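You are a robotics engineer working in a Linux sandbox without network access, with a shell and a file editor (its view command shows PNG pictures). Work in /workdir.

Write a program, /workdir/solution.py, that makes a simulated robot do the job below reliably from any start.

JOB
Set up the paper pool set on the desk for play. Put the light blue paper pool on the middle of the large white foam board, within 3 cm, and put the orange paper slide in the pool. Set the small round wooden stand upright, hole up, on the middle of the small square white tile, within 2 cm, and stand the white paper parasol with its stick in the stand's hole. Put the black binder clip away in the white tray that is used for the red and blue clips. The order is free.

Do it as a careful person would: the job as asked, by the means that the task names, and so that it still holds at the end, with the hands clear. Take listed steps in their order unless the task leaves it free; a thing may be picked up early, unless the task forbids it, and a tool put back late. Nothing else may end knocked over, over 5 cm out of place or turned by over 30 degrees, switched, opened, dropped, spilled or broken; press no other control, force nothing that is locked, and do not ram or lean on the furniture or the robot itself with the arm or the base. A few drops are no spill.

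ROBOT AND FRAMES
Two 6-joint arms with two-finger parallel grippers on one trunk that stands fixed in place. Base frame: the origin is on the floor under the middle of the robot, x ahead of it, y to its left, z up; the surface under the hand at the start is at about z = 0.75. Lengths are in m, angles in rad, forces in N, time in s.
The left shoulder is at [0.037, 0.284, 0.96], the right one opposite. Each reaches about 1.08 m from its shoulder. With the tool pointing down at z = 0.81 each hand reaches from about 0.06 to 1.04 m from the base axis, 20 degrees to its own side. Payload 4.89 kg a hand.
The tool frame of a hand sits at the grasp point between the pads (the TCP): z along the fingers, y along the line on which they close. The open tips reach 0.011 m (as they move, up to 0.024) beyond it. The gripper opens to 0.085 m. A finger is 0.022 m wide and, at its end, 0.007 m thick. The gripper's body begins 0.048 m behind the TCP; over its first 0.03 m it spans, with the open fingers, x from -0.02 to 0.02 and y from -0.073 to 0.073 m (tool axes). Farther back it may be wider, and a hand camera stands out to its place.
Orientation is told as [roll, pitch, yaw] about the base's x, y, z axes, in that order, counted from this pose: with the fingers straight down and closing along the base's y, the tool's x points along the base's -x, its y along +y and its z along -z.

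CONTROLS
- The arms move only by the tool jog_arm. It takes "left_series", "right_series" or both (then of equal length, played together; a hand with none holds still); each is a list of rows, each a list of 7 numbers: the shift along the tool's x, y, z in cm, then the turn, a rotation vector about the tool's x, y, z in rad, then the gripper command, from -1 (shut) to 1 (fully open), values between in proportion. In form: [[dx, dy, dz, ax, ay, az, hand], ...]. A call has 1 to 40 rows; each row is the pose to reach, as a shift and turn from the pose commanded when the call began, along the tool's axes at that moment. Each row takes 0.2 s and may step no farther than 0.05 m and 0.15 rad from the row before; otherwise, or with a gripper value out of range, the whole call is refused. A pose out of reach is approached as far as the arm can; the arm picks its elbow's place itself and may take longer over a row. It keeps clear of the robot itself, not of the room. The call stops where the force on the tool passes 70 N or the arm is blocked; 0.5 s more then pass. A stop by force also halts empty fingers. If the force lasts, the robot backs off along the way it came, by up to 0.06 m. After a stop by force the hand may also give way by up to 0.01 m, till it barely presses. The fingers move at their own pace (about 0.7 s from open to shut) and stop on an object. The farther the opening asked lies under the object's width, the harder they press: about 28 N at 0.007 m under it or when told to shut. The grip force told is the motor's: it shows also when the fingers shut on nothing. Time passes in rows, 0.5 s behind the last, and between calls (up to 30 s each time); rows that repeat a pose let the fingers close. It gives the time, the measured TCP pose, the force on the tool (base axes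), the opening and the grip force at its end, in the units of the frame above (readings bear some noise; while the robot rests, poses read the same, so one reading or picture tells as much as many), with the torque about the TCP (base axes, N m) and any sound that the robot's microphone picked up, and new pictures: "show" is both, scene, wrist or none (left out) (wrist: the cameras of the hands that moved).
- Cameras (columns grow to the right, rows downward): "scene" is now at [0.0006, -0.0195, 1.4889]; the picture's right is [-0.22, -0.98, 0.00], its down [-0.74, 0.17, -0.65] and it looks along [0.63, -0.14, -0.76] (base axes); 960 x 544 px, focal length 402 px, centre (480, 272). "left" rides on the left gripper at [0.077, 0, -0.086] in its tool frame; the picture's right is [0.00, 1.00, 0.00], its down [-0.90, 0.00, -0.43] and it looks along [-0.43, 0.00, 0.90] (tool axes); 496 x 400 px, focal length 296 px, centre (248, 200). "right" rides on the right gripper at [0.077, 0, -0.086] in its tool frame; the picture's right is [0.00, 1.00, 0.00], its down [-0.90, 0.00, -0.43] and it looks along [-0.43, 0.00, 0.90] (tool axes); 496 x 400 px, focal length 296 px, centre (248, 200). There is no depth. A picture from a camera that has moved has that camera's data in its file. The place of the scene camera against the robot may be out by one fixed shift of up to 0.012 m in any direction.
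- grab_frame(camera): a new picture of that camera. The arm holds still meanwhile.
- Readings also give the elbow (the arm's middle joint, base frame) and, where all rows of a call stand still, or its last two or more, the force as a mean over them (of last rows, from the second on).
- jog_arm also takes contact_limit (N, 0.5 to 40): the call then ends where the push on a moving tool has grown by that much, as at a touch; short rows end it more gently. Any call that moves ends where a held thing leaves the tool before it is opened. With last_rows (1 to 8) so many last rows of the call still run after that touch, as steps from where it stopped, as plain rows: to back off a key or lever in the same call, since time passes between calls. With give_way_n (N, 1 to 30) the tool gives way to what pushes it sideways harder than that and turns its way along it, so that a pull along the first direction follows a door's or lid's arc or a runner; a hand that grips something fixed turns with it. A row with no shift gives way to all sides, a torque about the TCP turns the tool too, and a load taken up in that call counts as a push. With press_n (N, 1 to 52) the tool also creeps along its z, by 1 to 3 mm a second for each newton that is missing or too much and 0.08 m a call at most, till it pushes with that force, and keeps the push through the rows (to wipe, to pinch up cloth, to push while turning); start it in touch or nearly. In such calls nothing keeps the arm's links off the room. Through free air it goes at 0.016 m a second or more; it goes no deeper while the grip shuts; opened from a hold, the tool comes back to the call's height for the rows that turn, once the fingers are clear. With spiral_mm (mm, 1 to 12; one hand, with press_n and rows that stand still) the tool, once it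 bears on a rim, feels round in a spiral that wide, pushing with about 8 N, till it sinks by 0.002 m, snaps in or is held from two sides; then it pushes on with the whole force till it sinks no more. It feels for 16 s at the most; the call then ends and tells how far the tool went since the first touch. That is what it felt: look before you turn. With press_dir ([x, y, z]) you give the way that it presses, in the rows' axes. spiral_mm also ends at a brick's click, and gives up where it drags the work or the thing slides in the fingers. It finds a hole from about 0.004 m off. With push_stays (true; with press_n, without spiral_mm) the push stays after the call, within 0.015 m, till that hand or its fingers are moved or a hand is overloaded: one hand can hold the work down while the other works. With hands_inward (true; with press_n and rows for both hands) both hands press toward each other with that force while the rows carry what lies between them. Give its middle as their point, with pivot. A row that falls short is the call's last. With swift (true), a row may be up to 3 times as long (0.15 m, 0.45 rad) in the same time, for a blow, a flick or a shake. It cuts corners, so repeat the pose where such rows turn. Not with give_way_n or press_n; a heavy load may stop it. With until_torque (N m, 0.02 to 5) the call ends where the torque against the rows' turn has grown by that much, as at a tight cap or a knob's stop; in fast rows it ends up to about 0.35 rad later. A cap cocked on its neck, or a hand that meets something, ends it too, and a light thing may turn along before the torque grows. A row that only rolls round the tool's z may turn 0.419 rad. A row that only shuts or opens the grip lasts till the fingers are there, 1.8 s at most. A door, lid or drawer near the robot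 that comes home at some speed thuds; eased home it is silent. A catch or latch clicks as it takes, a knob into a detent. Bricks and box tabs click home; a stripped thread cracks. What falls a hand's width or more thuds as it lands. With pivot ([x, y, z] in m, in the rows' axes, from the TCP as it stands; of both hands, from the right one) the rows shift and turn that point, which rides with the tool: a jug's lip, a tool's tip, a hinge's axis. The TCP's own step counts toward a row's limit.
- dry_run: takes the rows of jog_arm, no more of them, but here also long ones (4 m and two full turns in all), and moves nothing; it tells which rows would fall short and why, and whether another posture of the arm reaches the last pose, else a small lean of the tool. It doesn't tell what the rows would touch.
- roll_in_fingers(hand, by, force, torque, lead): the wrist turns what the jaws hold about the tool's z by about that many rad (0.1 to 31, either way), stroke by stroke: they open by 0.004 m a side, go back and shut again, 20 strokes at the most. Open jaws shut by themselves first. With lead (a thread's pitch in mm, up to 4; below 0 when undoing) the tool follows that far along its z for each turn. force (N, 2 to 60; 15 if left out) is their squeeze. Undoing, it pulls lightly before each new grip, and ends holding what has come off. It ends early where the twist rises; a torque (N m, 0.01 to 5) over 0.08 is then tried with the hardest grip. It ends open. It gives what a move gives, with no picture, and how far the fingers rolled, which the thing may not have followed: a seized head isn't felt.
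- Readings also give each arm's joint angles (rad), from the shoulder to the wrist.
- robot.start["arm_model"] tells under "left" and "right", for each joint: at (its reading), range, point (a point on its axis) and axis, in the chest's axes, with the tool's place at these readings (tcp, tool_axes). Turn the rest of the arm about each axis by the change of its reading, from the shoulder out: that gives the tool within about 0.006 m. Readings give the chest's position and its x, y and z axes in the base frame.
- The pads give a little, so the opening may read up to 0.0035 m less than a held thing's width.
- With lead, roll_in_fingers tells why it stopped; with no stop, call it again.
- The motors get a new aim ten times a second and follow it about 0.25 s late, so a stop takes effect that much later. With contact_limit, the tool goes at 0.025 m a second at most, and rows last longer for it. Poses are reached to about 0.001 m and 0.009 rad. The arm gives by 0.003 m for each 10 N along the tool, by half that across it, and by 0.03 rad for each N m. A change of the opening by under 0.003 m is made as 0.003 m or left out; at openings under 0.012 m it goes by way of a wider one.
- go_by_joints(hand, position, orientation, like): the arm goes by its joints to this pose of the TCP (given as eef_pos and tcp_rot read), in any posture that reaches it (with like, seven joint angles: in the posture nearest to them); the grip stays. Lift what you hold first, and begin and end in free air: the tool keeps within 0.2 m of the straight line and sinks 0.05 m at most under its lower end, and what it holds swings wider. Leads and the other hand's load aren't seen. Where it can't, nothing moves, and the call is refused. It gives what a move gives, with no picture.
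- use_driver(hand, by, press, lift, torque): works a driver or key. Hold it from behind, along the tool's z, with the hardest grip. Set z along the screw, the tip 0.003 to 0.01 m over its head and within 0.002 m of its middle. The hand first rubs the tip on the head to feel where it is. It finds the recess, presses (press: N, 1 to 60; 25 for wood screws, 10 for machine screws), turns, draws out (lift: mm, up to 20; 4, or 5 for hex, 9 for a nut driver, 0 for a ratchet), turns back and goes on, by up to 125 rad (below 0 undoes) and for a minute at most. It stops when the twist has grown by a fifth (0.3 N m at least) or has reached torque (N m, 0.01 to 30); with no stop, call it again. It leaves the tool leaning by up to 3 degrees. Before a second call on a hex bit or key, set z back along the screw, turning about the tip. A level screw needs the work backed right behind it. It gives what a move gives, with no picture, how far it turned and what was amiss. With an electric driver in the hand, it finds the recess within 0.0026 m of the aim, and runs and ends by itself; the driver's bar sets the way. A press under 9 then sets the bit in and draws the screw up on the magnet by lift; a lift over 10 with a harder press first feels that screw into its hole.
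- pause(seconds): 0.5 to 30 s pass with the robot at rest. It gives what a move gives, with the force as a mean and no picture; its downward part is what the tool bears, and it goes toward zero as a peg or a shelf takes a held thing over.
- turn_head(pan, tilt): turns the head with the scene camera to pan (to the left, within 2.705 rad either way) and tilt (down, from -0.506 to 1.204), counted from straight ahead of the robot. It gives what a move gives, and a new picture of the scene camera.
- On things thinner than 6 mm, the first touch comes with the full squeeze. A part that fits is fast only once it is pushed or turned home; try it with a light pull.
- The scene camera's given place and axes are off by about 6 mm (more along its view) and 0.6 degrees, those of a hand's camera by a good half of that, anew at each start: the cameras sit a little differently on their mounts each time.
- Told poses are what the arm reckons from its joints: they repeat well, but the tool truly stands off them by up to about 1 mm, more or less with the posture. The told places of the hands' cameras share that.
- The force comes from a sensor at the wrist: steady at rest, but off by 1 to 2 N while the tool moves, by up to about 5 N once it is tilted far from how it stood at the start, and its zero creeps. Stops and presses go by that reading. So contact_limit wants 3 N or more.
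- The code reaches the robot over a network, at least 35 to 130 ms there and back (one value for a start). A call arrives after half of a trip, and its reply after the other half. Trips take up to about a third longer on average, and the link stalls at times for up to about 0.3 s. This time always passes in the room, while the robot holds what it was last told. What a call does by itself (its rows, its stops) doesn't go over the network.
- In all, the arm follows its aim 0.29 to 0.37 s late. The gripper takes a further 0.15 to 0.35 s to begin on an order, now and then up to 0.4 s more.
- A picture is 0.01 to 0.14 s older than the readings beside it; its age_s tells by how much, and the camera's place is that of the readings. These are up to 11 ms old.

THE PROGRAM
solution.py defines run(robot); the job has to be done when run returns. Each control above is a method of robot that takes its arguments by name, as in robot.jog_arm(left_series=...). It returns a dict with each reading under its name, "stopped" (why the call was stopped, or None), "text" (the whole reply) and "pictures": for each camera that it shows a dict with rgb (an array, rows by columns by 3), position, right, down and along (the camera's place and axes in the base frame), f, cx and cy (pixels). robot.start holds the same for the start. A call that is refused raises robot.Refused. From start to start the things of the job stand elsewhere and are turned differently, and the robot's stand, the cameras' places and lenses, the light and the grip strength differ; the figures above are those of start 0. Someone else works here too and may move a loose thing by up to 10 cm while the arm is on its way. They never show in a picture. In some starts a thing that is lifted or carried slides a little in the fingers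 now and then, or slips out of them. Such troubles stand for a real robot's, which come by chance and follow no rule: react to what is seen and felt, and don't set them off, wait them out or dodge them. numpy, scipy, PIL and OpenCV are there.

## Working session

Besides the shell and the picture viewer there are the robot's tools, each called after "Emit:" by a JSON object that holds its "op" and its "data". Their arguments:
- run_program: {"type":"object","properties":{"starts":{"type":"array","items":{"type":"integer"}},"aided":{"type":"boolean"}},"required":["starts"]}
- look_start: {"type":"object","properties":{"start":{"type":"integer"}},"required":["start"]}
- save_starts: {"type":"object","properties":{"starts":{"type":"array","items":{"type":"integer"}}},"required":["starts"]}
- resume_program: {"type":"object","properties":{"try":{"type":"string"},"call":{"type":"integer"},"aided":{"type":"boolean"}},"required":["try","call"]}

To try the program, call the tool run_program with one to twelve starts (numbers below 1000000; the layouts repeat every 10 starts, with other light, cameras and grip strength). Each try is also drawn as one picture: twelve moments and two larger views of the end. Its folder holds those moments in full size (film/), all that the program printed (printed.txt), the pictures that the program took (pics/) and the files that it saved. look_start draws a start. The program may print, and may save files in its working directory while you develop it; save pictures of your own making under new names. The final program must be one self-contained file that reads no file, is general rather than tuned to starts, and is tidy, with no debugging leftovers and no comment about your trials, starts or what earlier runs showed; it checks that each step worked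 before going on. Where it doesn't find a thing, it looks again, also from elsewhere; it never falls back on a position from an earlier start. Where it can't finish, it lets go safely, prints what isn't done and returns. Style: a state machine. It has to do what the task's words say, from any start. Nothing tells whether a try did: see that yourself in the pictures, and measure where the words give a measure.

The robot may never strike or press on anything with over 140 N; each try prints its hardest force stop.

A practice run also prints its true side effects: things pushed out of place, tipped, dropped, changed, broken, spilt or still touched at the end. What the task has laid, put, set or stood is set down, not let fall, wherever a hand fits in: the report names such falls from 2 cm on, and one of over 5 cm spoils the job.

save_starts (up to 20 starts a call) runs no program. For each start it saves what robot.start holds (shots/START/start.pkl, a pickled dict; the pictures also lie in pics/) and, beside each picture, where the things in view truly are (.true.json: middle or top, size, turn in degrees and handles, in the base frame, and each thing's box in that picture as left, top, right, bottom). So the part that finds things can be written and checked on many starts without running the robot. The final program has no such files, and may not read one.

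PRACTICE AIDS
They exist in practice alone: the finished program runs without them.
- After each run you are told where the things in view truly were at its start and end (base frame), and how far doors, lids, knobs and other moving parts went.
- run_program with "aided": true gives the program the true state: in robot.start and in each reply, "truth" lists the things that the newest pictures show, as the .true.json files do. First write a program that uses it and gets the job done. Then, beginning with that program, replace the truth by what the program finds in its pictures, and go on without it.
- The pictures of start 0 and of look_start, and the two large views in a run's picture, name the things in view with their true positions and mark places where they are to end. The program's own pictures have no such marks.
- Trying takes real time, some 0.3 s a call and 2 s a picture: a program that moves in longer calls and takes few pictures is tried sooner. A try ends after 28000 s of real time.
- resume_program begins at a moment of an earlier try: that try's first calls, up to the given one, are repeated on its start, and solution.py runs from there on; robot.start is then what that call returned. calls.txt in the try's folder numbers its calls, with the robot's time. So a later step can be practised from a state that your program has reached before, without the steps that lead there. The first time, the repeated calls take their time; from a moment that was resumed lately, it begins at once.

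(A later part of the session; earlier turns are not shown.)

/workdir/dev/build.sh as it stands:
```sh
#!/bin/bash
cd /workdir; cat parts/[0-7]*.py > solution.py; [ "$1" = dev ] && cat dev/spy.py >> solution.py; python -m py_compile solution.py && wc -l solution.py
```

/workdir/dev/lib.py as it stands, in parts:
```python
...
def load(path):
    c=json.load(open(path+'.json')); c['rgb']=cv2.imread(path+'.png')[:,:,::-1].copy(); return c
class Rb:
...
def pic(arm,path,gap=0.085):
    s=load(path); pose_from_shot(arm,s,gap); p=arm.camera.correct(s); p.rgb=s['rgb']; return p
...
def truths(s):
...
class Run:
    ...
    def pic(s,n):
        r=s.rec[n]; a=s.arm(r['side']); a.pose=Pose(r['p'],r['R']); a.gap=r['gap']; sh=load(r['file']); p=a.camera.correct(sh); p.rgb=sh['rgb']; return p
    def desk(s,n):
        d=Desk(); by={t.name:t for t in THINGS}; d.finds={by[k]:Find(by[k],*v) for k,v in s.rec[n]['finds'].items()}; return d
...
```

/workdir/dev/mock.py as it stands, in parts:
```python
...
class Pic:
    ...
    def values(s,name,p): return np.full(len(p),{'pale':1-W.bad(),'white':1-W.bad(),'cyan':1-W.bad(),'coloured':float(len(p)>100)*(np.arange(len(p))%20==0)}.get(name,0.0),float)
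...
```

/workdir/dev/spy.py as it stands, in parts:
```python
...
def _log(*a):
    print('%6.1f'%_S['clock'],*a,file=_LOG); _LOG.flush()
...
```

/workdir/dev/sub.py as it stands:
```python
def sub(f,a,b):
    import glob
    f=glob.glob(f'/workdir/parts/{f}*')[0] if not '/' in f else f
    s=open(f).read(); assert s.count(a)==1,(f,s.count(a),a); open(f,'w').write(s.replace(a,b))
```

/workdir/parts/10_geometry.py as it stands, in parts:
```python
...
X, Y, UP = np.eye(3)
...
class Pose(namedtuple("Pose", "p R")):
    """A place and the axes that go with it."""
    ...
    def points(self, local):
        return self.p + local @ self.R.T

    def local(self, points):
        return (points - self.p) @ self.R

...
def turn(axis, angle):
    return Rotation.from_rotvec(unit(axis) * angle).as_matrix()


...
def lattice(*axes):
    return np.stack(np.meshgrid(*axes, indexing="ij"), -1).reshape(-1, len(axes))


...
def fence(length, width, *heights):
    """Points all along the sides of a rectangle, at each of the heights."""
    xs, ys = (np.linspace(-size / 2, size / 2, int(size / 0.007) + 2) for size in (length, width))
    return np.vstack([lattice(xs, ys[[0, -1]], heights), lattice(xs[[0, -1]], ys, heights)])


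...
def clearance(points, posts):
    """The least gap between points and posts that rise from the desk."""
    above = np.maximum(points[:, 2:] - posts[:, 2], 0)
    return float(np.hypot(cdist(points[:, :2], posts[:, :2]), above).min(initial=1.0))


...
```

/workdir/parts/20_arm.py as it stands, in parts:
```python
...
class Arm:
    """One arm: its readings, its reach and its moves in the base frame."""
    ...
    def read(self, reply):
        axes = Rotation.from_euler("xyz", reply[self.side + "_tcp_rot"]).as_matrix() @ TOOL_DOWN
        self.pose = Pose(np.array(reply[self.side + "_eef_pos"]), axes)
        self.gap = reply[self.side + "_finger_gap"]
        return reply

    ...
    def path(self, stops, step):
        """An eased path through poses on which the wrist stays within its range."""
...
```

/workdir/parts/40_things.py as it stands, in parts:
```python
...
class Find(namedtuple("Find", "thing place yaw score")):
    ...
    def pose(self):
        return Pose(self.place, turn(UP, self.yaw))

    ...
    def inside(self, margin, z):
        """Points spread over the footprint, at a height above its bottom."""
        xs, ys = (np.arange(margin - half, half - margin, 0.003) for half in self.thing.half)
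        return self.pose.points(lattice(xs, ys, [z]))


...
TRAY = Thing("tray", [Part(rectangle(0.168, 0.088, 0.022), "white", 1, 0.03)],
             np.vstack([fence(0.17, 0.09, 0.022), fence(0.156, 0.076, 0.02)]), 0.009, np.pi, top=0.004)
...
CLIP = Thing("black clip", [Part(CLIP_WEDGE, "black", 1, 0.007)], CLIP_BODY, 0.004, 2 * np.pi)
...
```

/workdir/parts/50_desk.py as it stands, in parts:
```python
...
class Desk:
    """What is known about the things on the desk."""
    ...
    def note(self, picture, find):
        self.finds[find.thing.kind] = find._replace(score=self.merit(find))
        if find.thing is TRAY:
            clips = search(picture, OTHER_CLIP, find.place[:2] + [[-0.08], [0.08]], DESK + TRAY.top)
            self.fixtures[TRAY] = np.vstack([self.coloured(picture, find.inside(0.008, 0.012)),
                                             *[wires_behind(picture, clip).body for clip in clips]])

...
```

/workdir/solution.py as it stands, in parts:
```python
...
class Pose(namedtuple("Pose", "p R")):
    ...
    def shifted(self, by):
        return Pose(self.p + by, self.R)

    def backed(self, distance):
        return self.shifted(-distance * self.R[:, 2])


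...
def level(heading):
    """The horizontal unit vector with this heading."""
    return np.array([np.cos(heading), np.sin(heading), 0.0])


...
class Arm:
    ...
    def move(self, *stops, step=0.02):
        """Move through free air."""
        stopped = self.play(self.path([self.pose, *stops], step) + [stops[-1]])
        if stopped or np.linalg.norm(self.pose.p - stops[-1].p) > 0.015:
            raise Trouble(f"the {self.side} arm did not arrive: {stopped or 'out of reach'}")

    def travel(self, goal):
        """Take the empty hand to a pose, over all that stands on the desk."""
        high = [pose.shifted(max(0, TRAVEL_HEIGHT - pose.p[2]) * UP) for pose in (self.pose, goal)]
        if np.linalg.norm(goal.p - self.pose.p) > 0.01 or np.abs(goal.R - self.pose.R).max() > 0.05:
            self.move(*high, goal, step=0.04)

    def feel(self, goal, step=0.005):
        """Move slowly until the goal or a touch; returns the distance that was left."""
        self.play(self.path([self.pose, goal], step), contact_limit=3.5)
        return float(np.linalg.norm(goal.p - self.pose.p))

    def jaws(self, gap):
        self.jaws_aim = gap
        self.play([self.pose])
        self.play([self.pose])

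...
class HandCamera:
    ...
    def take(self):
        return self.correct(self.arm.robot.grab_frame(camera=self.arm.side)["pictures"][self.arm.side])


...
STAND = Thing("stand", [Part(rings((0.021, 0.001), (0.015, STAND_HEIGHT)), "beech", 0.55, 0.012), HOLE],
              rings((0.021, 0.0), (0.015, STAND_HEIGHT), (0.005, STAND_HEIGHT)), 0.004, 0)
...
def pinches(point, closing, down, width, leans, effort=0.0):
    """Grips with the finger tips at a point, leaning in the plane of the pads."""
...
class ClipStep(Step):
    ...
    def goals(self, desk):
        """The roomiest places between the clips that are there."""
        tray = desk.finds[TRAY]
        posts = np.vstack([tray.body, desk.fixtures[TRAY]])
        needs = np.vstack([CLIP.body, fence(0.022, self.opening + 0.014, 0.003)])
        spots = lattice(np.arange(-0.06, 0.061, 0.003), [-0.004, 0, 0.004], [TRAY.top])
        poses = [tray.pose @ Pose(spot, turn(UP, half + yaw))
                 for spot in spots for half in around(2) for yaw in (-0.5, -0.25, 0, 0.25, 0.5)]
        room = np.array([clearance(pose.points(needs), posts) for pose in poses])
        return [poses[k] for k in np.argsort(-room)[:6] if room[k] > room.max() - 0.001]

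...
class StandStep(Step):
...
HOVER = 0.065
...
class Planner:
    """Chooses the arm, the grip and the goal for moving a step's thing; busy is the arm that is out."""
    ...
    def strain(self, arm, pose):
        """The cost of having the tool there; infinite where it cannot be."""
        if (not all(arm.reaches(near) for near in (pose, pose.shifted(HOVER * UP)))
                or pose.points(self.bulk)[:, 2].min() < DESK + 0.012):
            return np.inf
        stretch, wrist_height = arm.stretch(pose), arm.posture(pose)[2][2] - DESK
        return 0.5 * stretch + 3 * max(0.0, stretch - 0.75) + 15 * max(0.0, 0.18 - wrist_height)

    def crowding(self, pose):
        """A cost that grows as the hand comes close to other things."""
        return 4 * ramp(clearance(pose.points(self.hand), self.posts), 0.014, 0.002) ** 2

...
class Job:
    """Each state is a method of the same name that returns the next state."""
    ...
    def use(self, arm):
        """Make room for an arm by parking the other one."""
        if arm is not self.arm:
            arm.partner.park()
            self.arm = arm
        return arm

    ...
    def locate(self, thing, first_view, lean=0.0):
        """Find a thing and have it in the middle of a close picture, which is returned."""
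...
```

View /workdir/view/a.png

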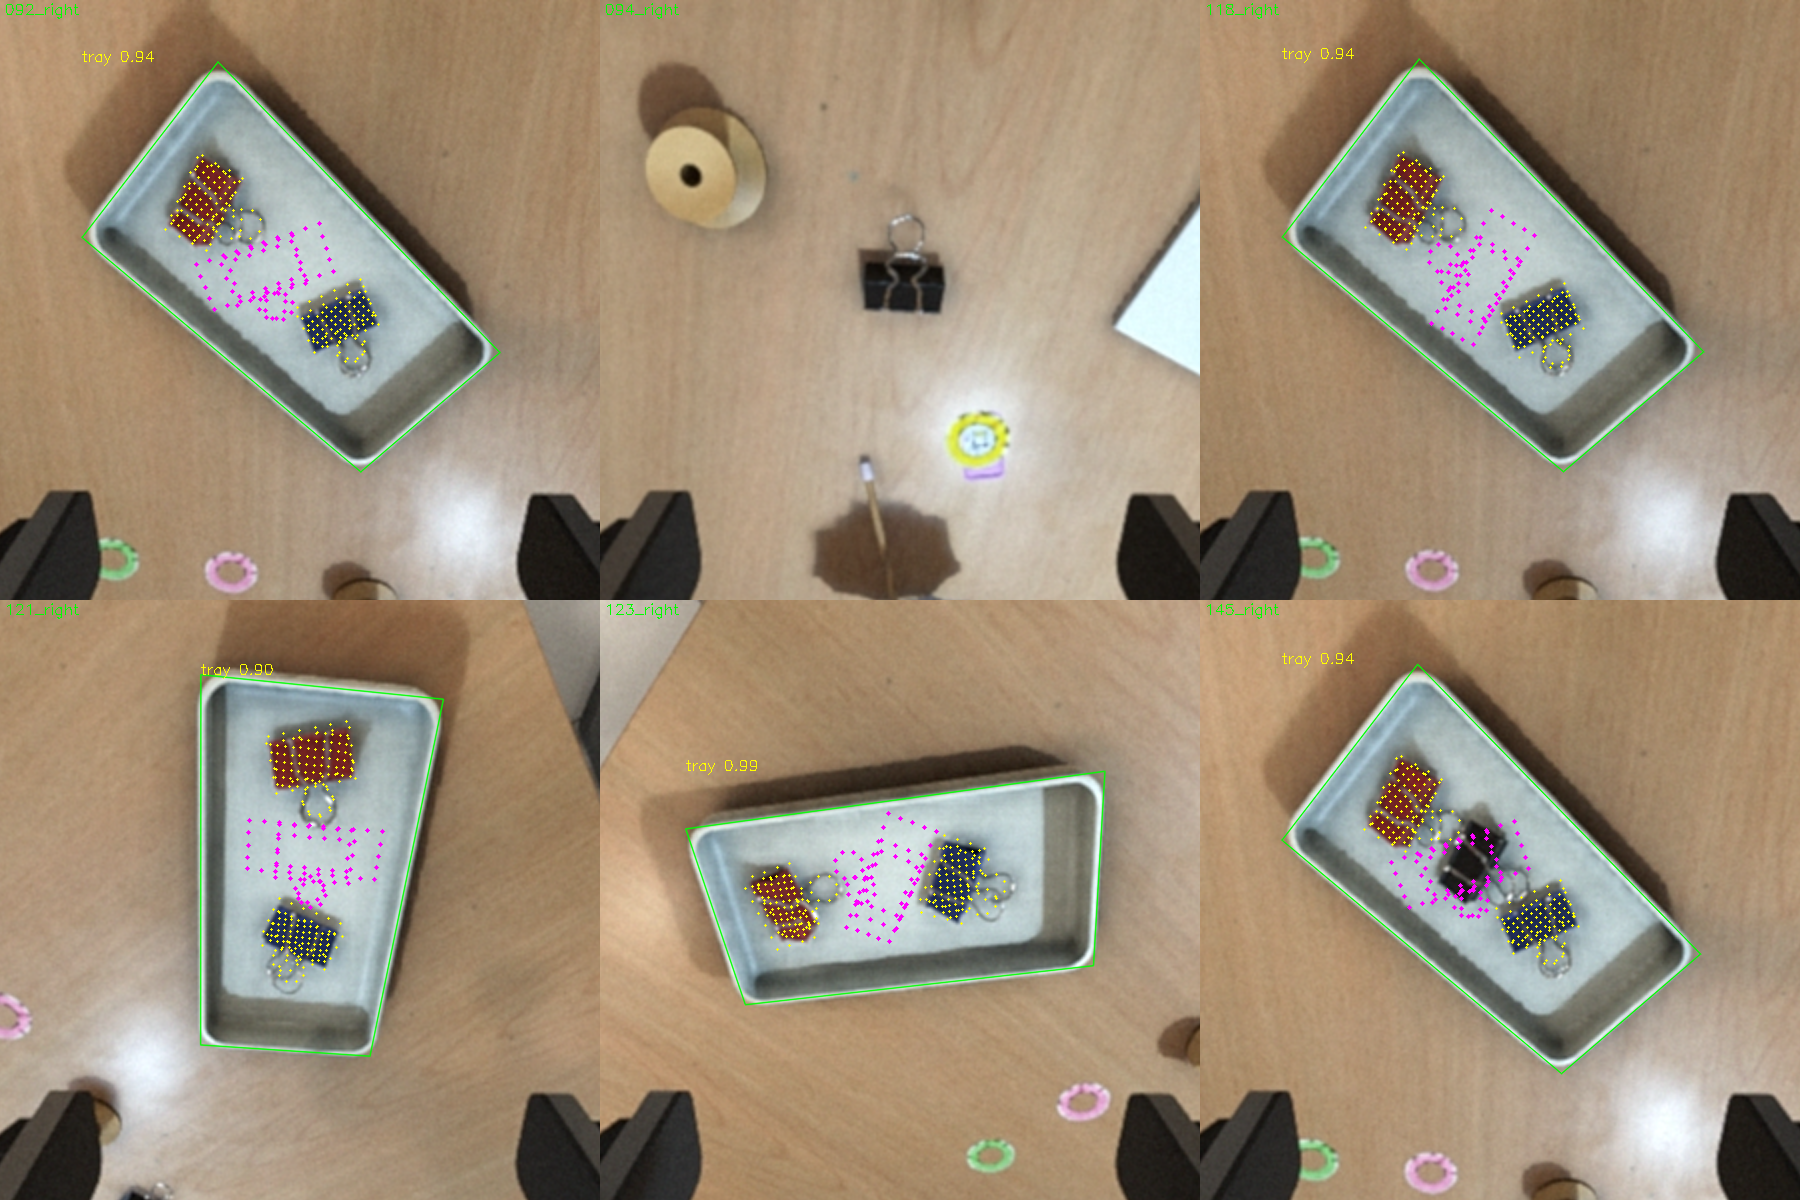

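```bash
cd /workdir && cat > dev/evspot.py <<'EOF'
exec(open('dev/lib.py').read())
from multiprocessing import Pool
rows=pickle.load(open('view/evclips_A.pkl','rb'))
def goals_with(desk,needs):
    tray = desk.finds[TRAY]
    posts = np.vstack([tray.body, desk.fixtures[TRAY]])
    spots = lattice(np.arange(-0.06, 0.061, 0.003), [-0.004, 0, 0.004], [TRAY.top])
    poses = [tray.pose @ Pose(spot, turn(UP, half + yaw))
             for spot in spots for half in around(2) for yaw in (-0.5, -0.25, 0, 0.25, 0.5)]
    room = np.array([clearance(pose.points(needs), posts) for pose in poses])
    return [(poses[k],room[k]) for k in np.argsort(-room)[:6] if room[k] > room.max() - 0.001]
OLD=np.vstack([CLIP.body, fence(0.022, 0.058, 0.003)])
NEW=np.vstack([CLIP.body, lattice(np.linspace(-0.011,0.011,7), np.linspace(-0.029,0.029,16), [0.003])])
def job(f):
    d0=f.split('/pics')[0]; s=int(d0.split('start')[1])
    rb=Rb(d0+'/start.pkl') if os.path.exists(d0+'/start.pkl') else Rb(s)
    side=f[:-4].split('_')[-1]; T=truths(s%10)
    p=pic(Arm(rb,side),f[:-4]); d=Desk(); find=d.spot(p,TRAY,T[TRAY].place)
    if not find: return f,None,None
    d.note(p,find)
    black=int((p.values("black", find.inside(0.004, 0.012)) > 0.9).sum())
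    out=[]
    for needs in (OLD,NEW):
        t=time.process_time(); g=goals_with(d,needs); t=time.process_time()-t
        out.append(([(round(1000*T[TRAY].pose.local(q.p)[0]),round(1000*r,1)) for q,r in g],round(t,2)))
    return f,black,out
if __name__=='__main__':
    with Pool(2) as P: res=P.map(job,[f for f,_ in rows],4)
    res=[r for r in res if r[2] and r[1]<=14]
    print(len(res),'pictures of the tray before the black clip is in')
    for k,name in enumerate(('outline','filled')):
        far=[(f,o[k][0]) for f,b,o in res if any(abs(x)>30 for x,_ in o[k][0])]
        print(name,'pictures with an end spot among the goals:',len(far),' best room mm min/median',min(o[k][0][0][1] for f,b,o in res),np.median([o[k][0][0][1] for f,b,o in res]),'time',np.mean([o[k][1] for f,b,o in res]))
        for x in far: print('  ',x)
EOF
time OMP_NUM_THREADS=1 python dev/evspot.py
```

```text
87 pictures of the tray before the black clip is in
outline pictures with an end spot among the goals: 1  best room mm min/median 3.2 3.9 time 0.6008045977011492
   ('runs/016_start5907/pics/092_right.png', [(-18, np.float64(3.6)), (-9, np.float64(3.2)), (-21, np.float64(3.2)), (57, np.float64(3.1)), (-6, np.float64(3.0)), (-18, np.float64(2.9))])
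filled pictures with an end spot among the goals: 0  best room mm min/median 3.1 3.8 time 1.1036781609195405
real	3m49.775s
user	7m15.273s
sys	0m13.764s
```

```bash
cd /workdir && python - <<'EOF'
exec(open('dev/sub.py').read())
import glob
print(glob.glob('parts/*'))
print(open('dev/sub.py').read())
EOF
grep -ln "The roomiest places" parts/*; ls dev; cat dev/spy.py
```

```text
['parts/10_geometry.py', 'parts/60_steps.py', 'parts/65_insert.py', 'parts/30_picture.py', 'parts/40_things.py', 'parts/00_head.py', 'parts/50_desk.py', 'parts/70_job.py', 'parts/20_arm.py']
def sub(f,a,b):
    import glob
    f=glob.glob(f'/workdir/parts/{f}*')[0] if not '/' in f else f
    s=open(f).read(); assert s.count(a)==1,(f,s.count(a),a); open(f,'w').write(s.replace(a,b))

parts/60_steps.py
base.py
build.sh
cue.py
drop.py
ends.py
ev1.py
ev2.py
ev3.py
evbase.py
evclips.py
evpool.py
evshift.py
evshift2.py
evspot.py
exp.py
geo.py
head.py
jumps.py
lib.py
marg.py
mock.py
mont.py
plan.py
plan2.py
show.py
spot5907.py
spy.py
strip.py
sub.py
t1.py
t10.py
t2.py
t3.py
t4.py
t5.py
t6.py
t7.py
t8.py
t9.py
tray2.py
trayspot.py
var_B.py


# ================= dev logging =================
import pickle as _pk, time as _tm
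_LOG=open('log.txt','w'); _REC=[]; _S={'n':0,'clock':0,'truth':[]}
def _log(*a):
    print('%6.1f'%_S['clock'],*a,file=_LOG); _LOG.flush()
_NM={BOARD:'foam base board',TILE:'drip tile',TRAY:'clip tray',POOL:'paper pool',SLIDE:'paper slide',CLIP:'binder clip',STAND:'wooden parasol stand',PARASOL:'paper parasol'}
def _err(f):
    if f is None: return 'none'
    s='%s%s %.2f (%.3f %.3f %.3f) %4.0f'%(f.thing.name,'' if f.thing is f.thing.kind else '*FALLEN',f.score,*f.place,np.degrees(f.yaw))
    c=[t for t in _S['truth'] if t['name']==_NM[f.thing.kind] and 'centre' in t]
    if c:
        q=f.pose.points(np.array([-0.028,0,0])) if f.thing is PARASOL else f.pose.points(np.array([0.006,0,0])) if f.thing is SLIDE else f.place
        t=min(c,key=lambda t:apart(t['centre'],q)); e=(q-t['centre'])*1000
        s+=' err %.0f %.0f'%(e[0],e[1])
        if f.thing in (CLIP,POOL): s+=' yawerr %.0f'%((np.degrees(f.yaw)-t['yaw'])%360-180)
    return s
class _W:
    def __init__(s,robot): s.r=robot; s.start=robot.start; s.Refused=robot.Refused; _pk.dump({k:v for k,v in robot.start.items()},open('start.pkl','wb'))
    def __getattr__(s,n):
        f=getattr(s.r,n)
        def g(**k):
            r=f(**k); _S['n']+=1; _S['clock']=r.get('clock',_S['clock'])
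            if n=='grab_frame': _S['truth']=r.get('truth',[])
            if n=='jog_arm':
                h='left' if 'left_series' in k else 'right'
                ex=[l for l in r['text'].split('\n') if any(w in l.lower() for w in ('sound','short','heard'))]
                if r['stopped'] or ex or 'contact_limit' in k or len(k[h+'_series'])==1:
                    _log('      jog#%d'%_S['n'],h,len(k[h+'_series']),r[h+'_eef_pos'],'gap',r[h+'_finger_gap'],r[h+'_grip_force'],'F',r[h+'_ft_force'],r['stopped'] or '',ex or '')
            return r
        return g
def _wrap(owner,name,after=None,before=None):
    f=owner[name] if isinstance(owner,dict) else getattr(owner,name)
    def g(*a,**k):
        if before: before(*a,**k)
        try: r=f(*a,**k)
        except Trouble as e:
            if before: _log('  TROUBLE',name,e)
            raise
        if after: after(r,*a,**k)
        return r
    if isinstance(owner,dict): owner[name]=g
    else: setattr(owner,name,g)
for _s in State:
    if _s is not State.END: _wrap(Job,_s.name.lower(),before=lambda j,_n=_s.name:_n=='NEXT_STEP' or _log(_n,j.step.thing.name if j.step else ''))
def _took(r,c):
    _REC.append(dict(n=_S['n'],side=c.arm.side,p=c.arm.pose.p,R=c.arm.pose.R,gap=c.arm.gap,truth=_S['truth'],postures={k.name:k.postures.index(v.thing) for k,v in _S['job'].desk.finds.items()},finds={k.name:tuple(v[1:]) for k,v in _S['job'].desk.finds.items()}))
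    _pk.dump(_REC,open('rec.pkl','wb')); _log('   pic %03d_%s'%(_S['n'],c.arm.side))
_wrap(HandCamera,'take',_took)
_wrap(Desk,'spot',lambda r,d,p,t,*a,**k:(r or a) and _log('     spot',t.name if r is None else '',_err(r)))
_wrap(Job,'still_there',lambda r,*a,**k:_log('     still',_err(r)))
_wrap(Planner,'plan',lambda r,j:_log('     plan',r.arm.side,'put',r.put.p.round(3),'relay' if r.relay else ''))
_wrap(Job,'base_is_there',lambda r,*a:_log('     base there',r))
_wrap(globals(),'carry_stops',lambda r,a,*x:_log('     lift %.3f'%(r[0].p[2]-a.pose.p[2])))
_wrap(globals(),'sight',lambda r,p,parts,*a:_log('     sight',parts[0].cue,(r[1]*1000).round(1),'%.2f'%r[2]))
_wrap(Insertion,'offset',lambda r,*a:_log('     offset',(r*1000).round(1)))
_wrap(Arm,'feel',lambda r,*a,**k:_log('     feel left %.1f'%(r*1000)))
def run(robot):
    np.set_printoptions(suppress=True)
    t0=_tm.time(); job=_S['job']=Job(_W(robot)); _log('cam shifts',[(a.camera.shift*1000).round(1) for a in job.arms]); job.run(); _log('END real %.0f s, calls %d'%(_tm.time()-t0,_S['n']))
```

```bash
cd /workdir && cp solution.py dev/solution_run016.py && python - <<'EOF'
exec(open('dev/sub.py').read())
sub('60','''        needs = np.vstack([CLIP.body, fence(0.022, self.opening + 0.014, 0.003)])
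''','''        jaws = lattice(np.linspace(-0.011, 0.011, 7), np.linspace(-0.029, 0.029, 16), [0.003])
        needs = np.vstack([CLIP.body, jaws])
''')
EOF
cat dev/drop.py; cat dev/strip.py; cat dev/ends.py
```

```text
# ================= dev: let each thing go once in mid-carry =================
_dropped=set(); _carry0=Job.carry_to
def _carry(self,pose):
    th=self.step.thing
    if th in _dropped or th is POOL: return _carry0(self,pose)
    _dropped.add(th); rng=np.random.default_rng(int(abs(self.arm.pose.p[0])*1e5))
    arm=self.arm; points=np.vstack([hand_body(arm.gap),self.plan.load])
    stops=carry_stops(arm,points,pose,self.desk.posts(without=th)); arm.move(stops[0],step=0.015)
    path=arm.path([arm.pose,*stops[1:]],0.025); f=rng.uniform(0.15,0.95); k=max(1,int(f*len(path)))
    arm.play(path[:k]); arm.jaws(self.step.opening+0.004); _log('  DROP',th.name,'at %.2f'%f,arm.pose.p.round(3))
    raise Trouble('test drop')
Job.carry_to=_carry
Job.MAX_ROUNDS=3
import sys,glob,os
from PIL import Image, ImageDraw
cols=int(sys.argv[1]); sc=float(sys.argv[2]); ims=[]
for a in sys.argv[3:]:
    r,lo,hi=a.split(':')
    for f in sorted(glob.glob(f'runs/*{r}/pics/*.png')):
        n=int(os.path.basename(f).split('_')[0])
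        if int(lo)<=n<=int(hi):
            im=Image.open(f).convert('RGB').resize((int(496*sc),int(400*sc)),Image.LANCZOS); ImageDraw.Draw(im).text((4,4),r+' '+os.path.basename(f)[:-4],fill=(255,255,0)); ims.append(im)
w,h=ims[0].size
out=Image.new('RGB',(w*cols,h*((len(ims)+cols-1)//cols)))
for i,im in enumerate(ims): out.paste(im,(w*(i%cols),h*(i//cols)))
out.save('view/a.png')
import sys,glob,json,os
import numpy as np
from PIL import Image, ImageDraw
runs=sorted(glob.glob('runs/%s_start*'%sys.argv[1]))
tiles=[]
for r in runs:
    f=sorted(glob.glob(r+'/film/11_*.png'))[0]
    im=Image.open(f).convert('RGB')
    w,h=im.size
    c=im.crop((int(w*.27),int(h*.38),int(w*.80),int(h*.92))).resize((640,367),Image.LANCZOS)
    ImageDraw.Draw(c).text((4,4),r[-9:],fill=(255,255,0))
    tiles.append(c)
cols=3
rows=(len(tiles)+cols-1)//cols
out=Image.new('RGB',(640*cols,367*rows))
for i,t in enumerate(tiles): out.paste(t,(640*(i%cols),367*(i//cols)))
out.save('view/ends.png')
print(out.size, im.size)
```

```bash
cd /workdir && cat > dev/topple.py <<'EOF'

# ================= dev: lay the stand on its side first, then do the stand step alone =================
STEPS=(StandStep(),)
_survey0=Job.survey
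def _survey(self):
    nxt=_survey0(self)
    self.step=STEPS[0]; self.locate(STAND,0)
    place=self.desk.finds[STAND].place; pl=Planner(self.step,self.desk,self.arm)
    rng=np.random.default_rng(int(abs(place[0])*1e6)); opts=[]
    for arm in self.arms:
        for h in around(16):
            for g in pinches(0.009*UP,level(h),-UP,0.022,(0.75,)):
                pick=Pose(place,np.eye(3))@g.pose; c=place+0.013*UP; Rr=turn(level(h),-1.6)
                put=Pose(c+0.012*UP+Rr@(pick.p-c),Rr@pick.R)
                cost=pl.strain(arm,pick)+pl.strain(arm,put)+pl.crowding(pick)+pl.crowding(put)
                opts.append((cost+rng.uniform(0,0.5),arm,pick,put))
    cost,arm,pick,put=min(opts,key=lambda o:o[0]); _log('TOPPLE cost',cost,arm.side)
    self.use(arm).jaws_aim=0.048
    arm.travel(pick.backed(HOVER)); arm.feel(pick); arm.jaws(0.0)
    arm.move(pick.shifted(0.04*UP),put.shifted(0.04*UP)); arm.feel(put.shifted(-0.008*UP))
    arm.jaws(0.06); arm.move(arm.pose.backed(0.05)); self.desk.handled.add(STAND)
    arm.camera.take()
    return nxt
Job.survey=_survey
Job.MAX_ROUNDS=2
EOF
dev/build.sh dev && cat dev/topple.py >> solution.py && python -m py_compile solution.py && echo ok
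```

```text
1431 solution.py
ok
```

Emit:
{"op": "run_program", "data": {"starts": [1002,1005,1007,1009], "aided": true}}

```text
start 1002: the program ran to its end; ended at 95 s after 38 calls; force stops 0; side effects: none; picture: runs/018_start1002/film.png
truly, at the start (base frame, m): binder clip middle [0.681, 0.189, 0.758], turned -104.0 degrees; clip tray middle [0.539, -0.328, 0.761], turned -3.0 degrees; paper pool middle [0.91, 0.256, 0.767], turned 33.0 degrees; foam base board top [0.53, 0.15, 0.755], turned -90.0 degrees; paper slide middle [0.756, 0.063, 0.761], its own corners [[0.7, 0.108, 0.758], [0.685, 0.073, 0.758], [0.794, 0.032, 0.75], [0.805, 0.057, 0.75]], 75% lying open; wooden parasol stand middle [0.733, -0.017, 0.763], turned -70.0 degrees; drip tile middle [0.438, -0.103, 0.753], turned -35.0 degrees; paper parasol middle [0.862, -0.126, 0.774], turned -75.0 degrees; parasol stand hole top [0.733, -0.017, 0.754], turned -70.0 degrees; black binder clip upper wire middle [0.679, 0.183, 0.766], turned to -0.0 degrees (shut 0.0, open 160.0); black binder clip jaw middle [0.682, 0.191, 0.758], turned to -0.0 degrees (shut 0.0, open 38.0); red binder clip upper wire middle [0.49, -0.325, 0.77], turned to -0.0 degrees (shut 0.0, open 160.0); blue binder clip upper wire middle [0.57, -0.331, 0.77], turned to -0.0 degrees (shut 0.0, open 160.0); blue binder clip jaw middle [0.562, -0.327, 0.762], turned to -0.0 degrees (shut 0.0, open 38.0); red binder clip jaw middle [0.482, -0.326, 0.762], turned to -0.0 degrees (shut 0.0, open 38.0); foam base board middle [0.53, 0.15, 0.752], turned -90.0 degrees
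truly, at the end (base frame, m): binder clip middle [0.681, 0.189, 0.758], turned -104.0 degrees; clip tray middle [0.539, -0.328, 0.761], turned -3.0 degrees; paper pool middle [0.91, 0.256, 0.767], turned 33.0 degrees; foam base board top [0.53, 0.15, 0.755], turned -90.0 degrees; paper slide middle [0.756, 0.063, 0.761], its own corners [[0.7, 0.108, 0.758], [0.685, 0.073, 0.758], [0.794, 0.032, 0.75], [0.805, 0.057, 0.75]], 75% lying open; wooden parasol stand middle [0.438, -0.101, 0.769], turned -69.0 degrees; drip tile middle [0.438, -0.103, 0.753], turned -35.0 degrees; paper parasol middle [0.862, -0.126, 0.774], turned -75.0 degrees; parasol stand hole top [0.438, -0.101, 0.76], turned -69.0 degrees; red binder clip upper wire middle [0.49, -0.325, 0.77], turned to -0.0 degrees (shut 0.0, open 160.0); red binder clip jaw middle [0.482, -0.326, 0.762], turned to -0.0 degrees (shut 0.0, open 38.0); craft paper sheet middle [0.765, 0.655, 0.75], its own corners [[0.658, 0.725, 0.751], [0.663, 0.577, 0.75], [0.873, 0.585, 0.75], [0.867, 0.732, 0.75]], 100% lying open; binder clip middle [0.484, -0.326, 0.762], turned 11.0 degrees; blue binder clip upper wire middle [0.57, -0.331, 0.77], turned to -0.0 degrees (shut 0.0, open 160.0); blue binder clip jaw middle [0.562, -0.327, 0.762], turned to -0.0 degrees (shut 0.0, open 38.0); binder clip middle [0.564, -0.328, 0.762], turned -24.0 degrees
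truly, parts that move: black binder clip upper wire turns from 0 (shut) to 160 (open) degrees: -0 at the start, -0 to -0 on the way, -0 at the end; black binder clip jaw turns from 0 (shut) to 38 (open) degrees: -0 at the start, -0 to -0 on the way, -0 at the end; red binder clip upper wire turns from 0 (shut) to 160 (open) degrees: -0 at the start, -0 to -0 on the way, -0 at the end; blue binder clip upper wire turns from 0 (shut) to 160 (open) degrees: -0 at the start, -0 to -0 on the way, -0 at the end; blue binder clip jaw turns from 0 (shut) to 38 (open) degrees: -0 at the start, -0 to -0 on the way, -0 at the end; red binder clip jaw turns from 0 (shut) to 38 (open) degrees: -0 at the start, -0 to -0 on the way, -0 at the end; red binder clip lower wire turns from 0 (shut) to 160 (open) degrees: -0 at the start, -0 to -0 on the way, -0 at the end; hot glue rod slides from 0 (shut) to 45 (open) mm: 0 at the start, 0 to 0 on the way, 0 at the end
SURVEY: the right arm did not arrive: out of reach
done: set the stand upright on the middle of the tile

start 1005: the program ran to its end; ended at 144 s after 52 calls; force stops 0; side effects: none; picture: runs/018_start1005/film.png
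truly, at the start (base frame, m): binder clip middle [0.739, -0.117, 0.758], turned 40.0 degrees; clip tray middle [0.563, -0.227, 0.761], turned 88.0 degrees; paper pool middle [0.896, 0.136, 0.767], turned 82.0 degrees; foam base board top [0.58, 0.05, 0.755], turned -90.0 degrees; paper slide middle [0.806, -0.037, 0.761], its own corners [[0.75, 0.008, 0.758], [0.735, -0.027, 0.758], [0.844, -0.068, 0.75], [0.855, -0.043, 0.75]], 75% lying open; wooden parasol stand middle [0.79, -0.343, 0.763], turned -127.0 degrees; drip tile middle [0.773, -0.195, 0.753], turned 99.0 degrees; paper parasol middle [0.912, -0.226, 0.774], turned -75.0 degrees; parasol stand hole top [0.79, -0.343, 0.754], turned -127.0 degrees; foam base board middle [0.58, 0.05, 0.752], turned -90.0 degrees; paper swim ring middle [0.73, -0.485, 0.75], its own corners [[0.719, -0.474, 0.75], [0.719, -0.496, 0.75], [0.741, -0.496, 0.75], [0.741, -0.475, 0.75]], 100% lying open; paper swim ring middle [0.735, -0.415, 0.75], its own corners [[0.724, -0.404, 0.75], [0.724, -0.426, 0.75], [0.746, -0.426, 0.75], [0.746, -0.404, 0.75]], 100% lying open; craft paper sheet middle [0.812, 0.385, 0.75], its own corners [[0.711, 0.464, 0.75], [0.703, 0.316, 0.75], [0.913, 0.305, 0.75], [0.921, 0.453, 0.75]], 100% lying open; red binder clip upper wire middle [0.56, -0.276, 0.77], turned to -0.0 degrees (shut 0.0, open 160.0); red binder clip jaw middle [0.562, -0.284, 0.762], turned to -0.0 degrees (shut 0.0, open 38.0); binder clip middle [0.562, -0.282, 0.762], turned 102.0 degrees
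truly, at the end (base frame, m): binder clip middle [0.739, -0.117, 0.758], turned 40.0 degrees; clip tray middle [0.563, -0.227, 0.761], turned 88.0 degrees; paper pool middle [0.896, 0.136, 0.767], turned 82.0 degrees; foam base board top [0.58, 0.05, 0.755], turned -90.0 degrees; paper slide middle [0.806, -0.037, 0.761], its own corners [[0.75, 0.008, 0.758], [0.735, -0.027, 0.758], [0.844, -0.068, 0.75], [0.855, -0.043, 0.75]], 75% lying open; wooden parasol stand middle [0.773, -0.198, 0.769], turned -110.0 degrees; drip tile middle [0.773, -0.195, 0.753], turned 99.0 degrees; paper parasol middle [0.912, -0.226, 0.774], turned -75.0 degrees; parasol stand hole top [0.773, -0.198, 0.76], turned -110.0 degrees; paper swim ring middle [0.73, -0.485, 0.75], its own corners [[0.719, -0.474, 0.75], [0.719, -0.496, 0.75], [0.741, -0.496, 0.75], [0.741, -0.475, 0.75]], 100% lying open; paper swim ring middle [0.735, -0.415, 0.75], its own corners [[0.724, -0.404, 0.75], [0.724, -0.426, 0.75], [0.746, -0.426, 0.75], [0.746, -0.404, 0.75]], 100% lying open; red binder clip jaw middle [0.562, -0.284, 0.762], turned to -0.0 degrees (shut 0.0, open 38.0); binder clip middle [0.562, -0.282, 0.762], turned 102.0 degrees; craft paper sheet middle [0.815, 0.555, 0.75], its own corners [[0.708, 0.625, 0.751], [0.713, 0.477, 0.75], [0.923, 0.485, 0.75], [0.917, 0.632, 0.75]], 100% lying open
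truly, parts that move: red binder clip upper wire turns from 0 (shut) to 160 (open) degrees: -0 at the start, -0 to -0 on the way, -0 at the end; red binder clip jaw turns from 0 (shut) to 38 (open) degrees: -0 at the start, -0 to -0 on the way, -0 at the end; red binder clip lower wire turns from 0 (shut) to 160 (open) degrees: -0 at the start, -0 to -0 on the way, -0 at the end; hot glue rod slides from 0 (shut) to 45 (open) mm: 0 at the start, 0 to 0 on the way, 0 at the end; blue binder clip upper wire turns from 0 (shut) to 160 (open) degrees: -0 at the start, -0 to -0 on the way, -0 at the end; blue binder clip jaw turns from 0 (shut) to 38 (open) degrees: -0 at the start, -0 to -0 on the way, -0 at the end; blue binder clip lower wire turns from 0 (shut) to 160 (open) degrees: -0 at the start, -0 to -0 on the way, -0 at the end; black binder clip upper wire turns from 0 (shut) to 160 (open) degrees: -0 at the start, -0 to -0 on the way, -0 at the end
done: set the stand upright on the middle of the tile

start 1007: the program ran to its end; ended at 264 s after 98 calls; force stops 0; side effects: none; picture: runs/018_start1007/film.png
truly, at the start (base frame, m): binder clip middle [0.781, -0.252, 0.758], turned -170.0 degrees; clip tray middle [0.558, -0.388, 0.761], turned 51.0 degrees; paper pool middle [0.846, 0.147, 0.767], turned -125.0 degrees; foam base board top [0.58, 0.05, 0.755], turned -90.0 degrees; paper slide middle [0.806, -0.037, 0.761], its own corners [[0.75, 0.008, 0.758], [0.735, -0.027, 0.758], [0.844, -0.068, 0.75], [0.855, -0.043, 0.75]], 75% lying open; wooden parasol stand middle [0.754, -0.333, 0.763], turned -161.0 degrees; drip tile middle [0.751, -0.121, 0.753], turned 166.0 degrees; paper parasol middle [0.912, -0.226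, 0.774], turned -75.0 degrees; parasol stand hole top [0.754, -0.333, 0.754], turned -161.0 degrees; blue binder clip upper wire middle [0.578, -0.365, 0.77], turned to -0.0 degrees (shut 0.0, open 160.0); red binder clip upper wire middle [0.527, -0.425, 0.77], turned to -0.0 degrees (shut 0.0, open 160.0); blue binder clip jaw middle [0.571, -0.369, 0.762], turned to -0.0 degrees (shut 0.0, open 38.0); red binder clip jaw middle [0.523, -0.433, 0.762], turned to -0.0 degrees (shut 0.0, open 38.0); binder clip middle [0.573, -0.368, 0.762], turned 30.0 degrees; binder clip middle [0.524, -0.431, 0.762], turned 65.0 degrees; blue binder clip lower wire middle [0.583, -0.362, 0.755], turned to -0.0 degrees (shut 0.0, open 160.0)
truly, at the end (base frame, m): binder clip middle [0.781, -0.252, 0.758], turned -170.0 degrees; clip tray middle [0.558, -0.388, 0.761], turned 51.0 degrees; paper pool middle [0.846, 0.147, 0.767], turned -125.0 degrees; foam base board top [0.58, 0.05, 0.755], turned -90.0 degrees; paper slide middle [0.806, -0.037, 0.761], its own corners [[0.75, 0.008, 0.758], [0.735, -0.027, 0.758], [0.844, -0.068, 0.75], [0.855, -0.043, 0.75]], 75% lying open; wooden parasol stand middle [0.749, -0.124, 0.769], turned -135.0 degrees; drip tile middle [0.751, -0.121, 0.753], turned 166.0 degrees; paper parasol middle [0.912, -0.226, 0.774], turned -75.0 degrees; parasol stand hole top [0.749, -0.124, 0.76], turned -135.0 degrees; red binder clip jaw middle [0.523, -0.433, 0.762], turned to -0.0 degrees (shut 0.0, open 38.0); red binder clip upper wire middle [0.527, -0.425, 0.77], turned to -0.0 degrees (shut 0.0, open 160.0); binder clip middle [0.524, -0.431, 0.762], turned 65.0 degrees; blue binder clip jaw middle [0.571, -0.369, 0.762], turned to -0.0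 degrees (shut 0.0, open 38.0); blue binder clip upper wire middle [0.578, -0.365, 0.77], turned to -0.0 degrees (shut 0.0, open 160.0); binder clip middle [0.573, -0.368, 0.762], turned 30.0 degrees; paper swim ring middle [0.73, -0.485, 0.75], its own corners [[0.719, -0.474, 0.75], [0.719, -0.496, 0.75], [0.741, -0.496, 0.75], [0.741, -0.475, 0.75]], 100% lying open
truly, parts that move: blue binder clip upper wire turns from 0 (shut) to 160 (open) degrees: -0 at the start, -0 to -0 on the way, -0 at the end; red binder clip upper wire turns from 0 (shut) to 160 (open) degrees: -0 at the start, -0 to -0 on the way, -0 at the end; blue binder clip jaw turns from 0 (shut) to 38 (open) degrees: -0 at the start, -0 to -0 on the way, -0 at the end; red binder clip jaw turns from 0 (shut) to 38 (open) degrees: -0 at the start, -0 to -0 on the way, -0 at the end; blue binder clip lower wire turns from 0 (shut) to 160 (open) degrees: -0 at the start, -0 to -0 on the way, -0 at the end; red binder clip lower wire turns from 0 (shut) to 160 (open) degrees: -0 at the start, -0 to -0 on the way, -0 at the end; black binder clip upper wire turns from 0 (shut) to 160 (open) degrees: -0 at the start, -0 to -0 on the way, -0 at the end; black binder clip jaw turns from 0 (shut) to 38 (open) degrees: -0 at the start, -0 to -0 on the way, -0 at the end
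PICK: the stand has shifted under the fingers
CARRY: the tile is no longer where it was seen
done: set the stand upright on the middle of the tile

start 1009: the program ran to its end; ended at 141 s after 51 calls; force stops 0; side effects: none; picture: runs/018_start1009/film.png
truly, at the start (base frame, m): binder clip middle [0.705, -0.159, 0.758], turned -16.0 degrees; clip tray middle [0.561, -0.379, 0.761], turned -92.0 degrees; paper pool middle [0.834, 0.179, 0.767], turned 141.0 degrees; foam base board top [0.58, 0.05, 0.755], turned -90.0 degrees; paper slide middle [0.806, -0.037, 0.761], its own corners [[0.75, 0.008, 0.758], [0.735, -0.027, 0.758], [0.844, -0.068, 0.75], [0.855, -0.043, 0.75]], 75% lying open; wooden parasol stand middle [0.755, -0.307, 0.763], turned 37.0 degrees; drip tile middle [0.65, -0.231, 0.753], turned -14.0 degrees; paper parasol middle [0.912, -0.226, 0.774], turned -75.0 degrees; parasol stand hole top [0.755, -0.307, 0.754], turned 37.0 degrees; foam base board middle [0.58, 0.05, 0.752], turned -90.0 degrees; red binder clip upper wire middle [0.563, -0.331, 0.77], turned to -0.0 degrees (shut 0.0, open 160.0); red binder clip jaw middle [0.561, -0.322, 0.762], turned to -0.0 degrees (shut 0.0, open 38.0); blue binder clip upper wire middle [0.559, -0.41, 0.77], turned to -0.0 degrees (shut 0.0, open 160.0); binder clip middle [0.562, -0.324, 0.762], turned -78.0 degrees; red binder clip lower wire middle [0.564, -0.336, 0.755], turned to -0.0 degrees (shut 0.0, open 160.0); blue binder clip jaw middle [0.562, -0.402, 0.762], turned to -0.0 degrees (shut 0.0, open 38.0)
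truly, at the end (base frame, m): binder clip middle [0.705, -0.159, 0.758], turned -16.0 degrees; clip tray middle [0.561, -0.379, 0.761], turned -92.0 degrees; paper pool middle [0.834, 0.179, 0.767], turned 141.0 degrees; foam base board top [0.58, 0.05, 0.755], turned -90.0 degrees; paper slide middle [0.806, -0.037, 0.761], its own corners [[0.75, 0.008, 0.758], [0.735, -0.027, 0.758], [0.844, -0.068, 0.75], [0.855, -0.043, 0.75]], 75% lying open; wooden parasol stand middle [0.648, -0.237, 0.769], turned 33.0 degrees; drip tile middle [0.65, -0.231, 0.753], turned -14.0 degrees; paper parasol middle [0.912, -0.226, 0.774], turned -75.0 degrees; parasol stand hole top [0.648, -0.237, 0.76], turned 33.0 degrees; blue binder clip upper wire middle [0.559, -0.41, 0.77], turned to -0.0 degrees (shut 0.0, open 160.0); blue binder clip lower wire middle [0.557, -0.415, 0.755], turned to -0.0 degrees (shut 0.0, open 160.0); binder clip middle [0.562, -0.404, 0.762], turned -113.0 degrees; blue binder clip jaw middle [0.562, -0.402, 0.762], turned to -0.0 degrees (shut 0.0, open 38.0); paper swim ring middle [0.73, -0.485, 0.75], its own corners [[0.719, -0.474, 0.75], [0.719, -0.496, 0.75], [0.741, -0.496, 0.75], [0.741, -0.475, 0.75]], 100% lying open; red binder clip lower wire middle [0.564, -0.336, 0.755], turned to -0.0 degrees (shut 0.0, open 160.0); binder clip middle [0.562, -0.324, 0.762], turned -78.0 degrees
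truly, parts that move: red binder clip upper wire turns from 0 (shut) to 160 (open) degrees: -0 at the start, -0 to -0 on the way, -0 at the end; red binder clip jaw turns from 0 (shut) to 38 (open) degrees: -0 at the start, -0 to -0 on the way, -0 at the end; blue binder clip upper wire turns from 0 (shut) to 160 (open) degrees: -0 at the start, -0 to -0 on the way, -0 at the end; red binder clip lower wire turns from 0 (shut) to 160 (open) degrees: -0 at the start, -0 to -0 on the way, -0 at the end; blue binder clip jaw turns from 0 (shut) to 38 (open) degrees: -0 at the start, -0 to -0 on the way, -0 at the end; black binder clip upper wire turns from 0 (shut) to 160 (open) degrees: -0 at the start, -0 to -0 on the way, -0 at the end; black binder clip jaw turns from 0 (shut) to 38 (open) degrees: -0 at the start, -0 to -0 on the way, -0 at the end; black binder clip lower wire turns from 0 (shut) to 160 (open) degrees: -0 at the start, -0 to -0 on the way, -0 at the end
done: set the stand upright on the middle of the tile
```

```bash
cd /workdir && cp dev/solution_run016.py solution.py; for s in 1005 1009; do echo == $s; grep -v "^ *[0-9.]* *spot\|pic" runs/018_start$s/log.txt | sed -n '/TOPPLE/,$p' | cut -c1-150 | grep -v "jog#" | head -24; grep "FALLEN" runs/018_start$s/log.txt | head -2; done; echo == 1007; sed -n '/TOPPLE/,$p' runs/018_start1007/log.txt | grep -v "jog#" | cut -c1-120 | head -90
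```

```text
== 1005
  41.7 TOPPLE cost 1.0602222326034196 right
  53.5      feel left 1.0
  71.5      feel left 3.2
  76.0 INSPECT stand
  94.8 PICK stand
  99.7      plan right put [ 0.772 -0.184  0.794] 
 105.3      still stand*FALLEN 0.62 (0.786 -0.347 0.750)  231 err 1 0
 108.5      feel left 0.8
 108.5      still stand*FALLEN 0.58 (0.789 -0.342 0.750)  231 err 4 5
 111.0      feel left 0.3
 111.0      still stand*FALLEN 0.57 (0.783 -0.350 0.750)  231 err -2 -3
 113.5 CARRY stand
 113.5      lift 0.024
 124.9      base there True
 124.9 SET_DOWN stand
 127.1      feel left 0.5
 127.1 RELEASE stand
 131.4 INSPECT stand
 137.9 INSPECT stand
 137.9 FINISH stand
 143.8 END real 217 s, calls 52
  99.7      spot  stand*FALLEN 0.60 (0.785 -0.349 0.750)  233 err 0 -2
 105.3      still stand*FALLEN 0.62 (0.786 -0.347 0.750)  231 err 1 0
== 1009
  41.1 TOPPLE cost 0.8614763576939108 right
  52.0      feel left 0.6
  69.0      feel left 3.5
  73.3 INSPECT stand
  91.8 PICK stand
  96.5      plan right put [ 0.649 -0.241  0.794] 
 103.6      still stand*FALLEN 0.68 (0.755 -0.308 0.750)   81 err -1 -5
 106.4      feel left 0.8
 106.4      still stand*FALLEN 0.37 (0.755 -0.304 0.750)   82 err -1 -1
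 108.8      feel left 0.9
 108.8      still stand*FALLEN 0.38 (0.755 -0.305 0.750)   84 err -1 -2
 111.8 CARRY stand
 111.8      lift 0.025
 122.3      base there True
 122.3 SET_DOWN stand
 124.8      feel left 0.6
 124.8 RELEASE stand
 129.0 INSPECT stand
 135.9 INSPECT stand
 135.9 FINISH stand
 141.2 END real 195 s, calls 51
  96.5      spot  stand*FALLEN 0.72 (0.757 -0.303 0.750)   82 err 1 -0
 103.6      still stand*FALLEN 0.68 (0.755 -0.308 0.750)   81 err -1 -5
== 1007
  43.6 TOPPLE cost 0.7444392180876447 right
  53.9      feel left 0.4
  71.0      feel left 3.4
  75.5    pic 024_right
  75.5 INSPECT stand
  83.4    pic 026_right
  83.4      spot  tile 0.60 (0.748 -0.122 0.750)   76 err -3 -1
  83.4      spot stand none
  88.1    pic 028_right
  88.1      spot  tile 0.98 (0.749 -0.124 0.750)   76 err -2 -3
  88.1      spot stand none
  95.3    pic 030_right
  95.3      spot  tile 0.86 (0.749 -0.119 0.750)   76 err -2 2
  95.3      spot stand none
  95.3 PICK stand
 100.6    pic 032_right
 100.6      spot  stand*FALLEN 0.74 (0.758 -0.326 0.750)   94 err 0 1
 100.6      plan right put [ 0.749 -0.13   0.794] 
 107.3    pic 034_right
 107.3      still stand*FALLEN 0.68 (0.760 -0.331 0.750)   95 err 2 -4
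 110.4      feel left 0.3
 110.4    pic 036_right
 110.4      still stand*FALLEN 0.57 (0.760 -0.336 0.750)   97 err 2 -9
 113.0      feel left 0.4
 113.0    pic 038_right
 113.0      still stand*FALLEN 0.48 (0.759 -0.339 0.750)  103 err 1 -12
 113.0   TROUBLE pick the stand has shifted under the fingers
 113.0 RECOVER stand
 113.0 RELEASE stand
 117.3 INSPECT stand
 123.9    pic 043_right
 123.9      spot  tile 0.61 (0.748 -0.122 0.750)   77 err -3 -1
 123.9      spot stand none
 128.6    pic 045_right
 128.6      spot  tile 0.95 (0.749 -0.124 0.750)   76 err -2 -3
 128.6      spot stand none
 135.8    pic 047_right
 135.8      spot  tile 0.83 (0.749 -0.119 0.750)   76 err -2 2
 135.8      spot stand none
 135.8 PICK stand
 142.6    pic 049_right
 142.6      spot  stand*FALLEN 0.76 (0.757 -0.326 0.750)   93 err -1 1
 142.6      plan right put [ 0.749 -0.13   0.794] 
 151.3    pic 051_right
 151.3      still stand*FALLEN 0.70 (0.760 -0.332 0.750)   95 err 2 -5
 154.7      feel left 0.6
 154.7    pic 053_right
 154.7      still stand*FALLEN 0.58 (0.759 -0.333 0.750)   97 err 1 -6
 157.2      feel left 0.6
 157.2    pic 055_right
 157.2      still stand*FALLEN 0.49 (0.759 -0.328 0.750)   97 err 1 -1
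 160.0 CARRY stand
 160.0      lift 0.021
 168.4    pic 060_right
 168.4      base there False
 168.4   TROUBLE carry the tile is no longer where it was seen
 168.4 RECOVER stand
 168.4      lift 0.020
 179.2      feel left 0.4
 179.2 RELEASE stand
 183.6 INSPECT stand
 190.1    pic 068_right
 190.1      spot  tile 0.59 (0.748 -0.122 0.750)   76 err -3 -1
 190.1      spot stand none
 194.9    pic 070_right
 194.9      spot  tile 0.98 (0.749 -0.124 0.750)   76 err -2 -3
 194.9      spot stand none
 202.4    pic 072_right
 202.4      spot  tile 0.85 (0.750 -0.119 0.750)   76 err -1 2
 202.4      spot stand none
 202.4 INSPECT stand
 207.4    pic 074_right
 207.4      spot  tile 0.58 (0.747 -0.123 0.750)   77 err -4 -2
 207.4      spot stand none
 212.1    pic 076_right
 212.1      spot  tile 0.98 (0.749 -0.124 0.750)   76 err -2 -3
 212.1      spot stand none
 219.4    pic 078_right
 219.4      spot  tile 0.88 (0.750 -0.120 0.750)   76 err -1 1
 219.4      spot stand none
 219.4 PICK stand
 222.8    pic 080_right
 222.8      spot  stand*FALLEN 0.62 (0.766 -0.334 0.750)  102 err 1 1
 222.8      plan right put [ 0.75  -0.13   0.794] 
 227.8    pic 082_right
 227.8      still stand*FALLEN 0.73 (0.767 -0.339 0.750)  102 err 2 -4
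 230.8      feel left 0.7
 230.8    pic 084_right
 230.8      still stand*FALLEN 0.56 (0.767 -0.341 0.750)  103 err 2 -6
 233.5      feel left 0.5
```

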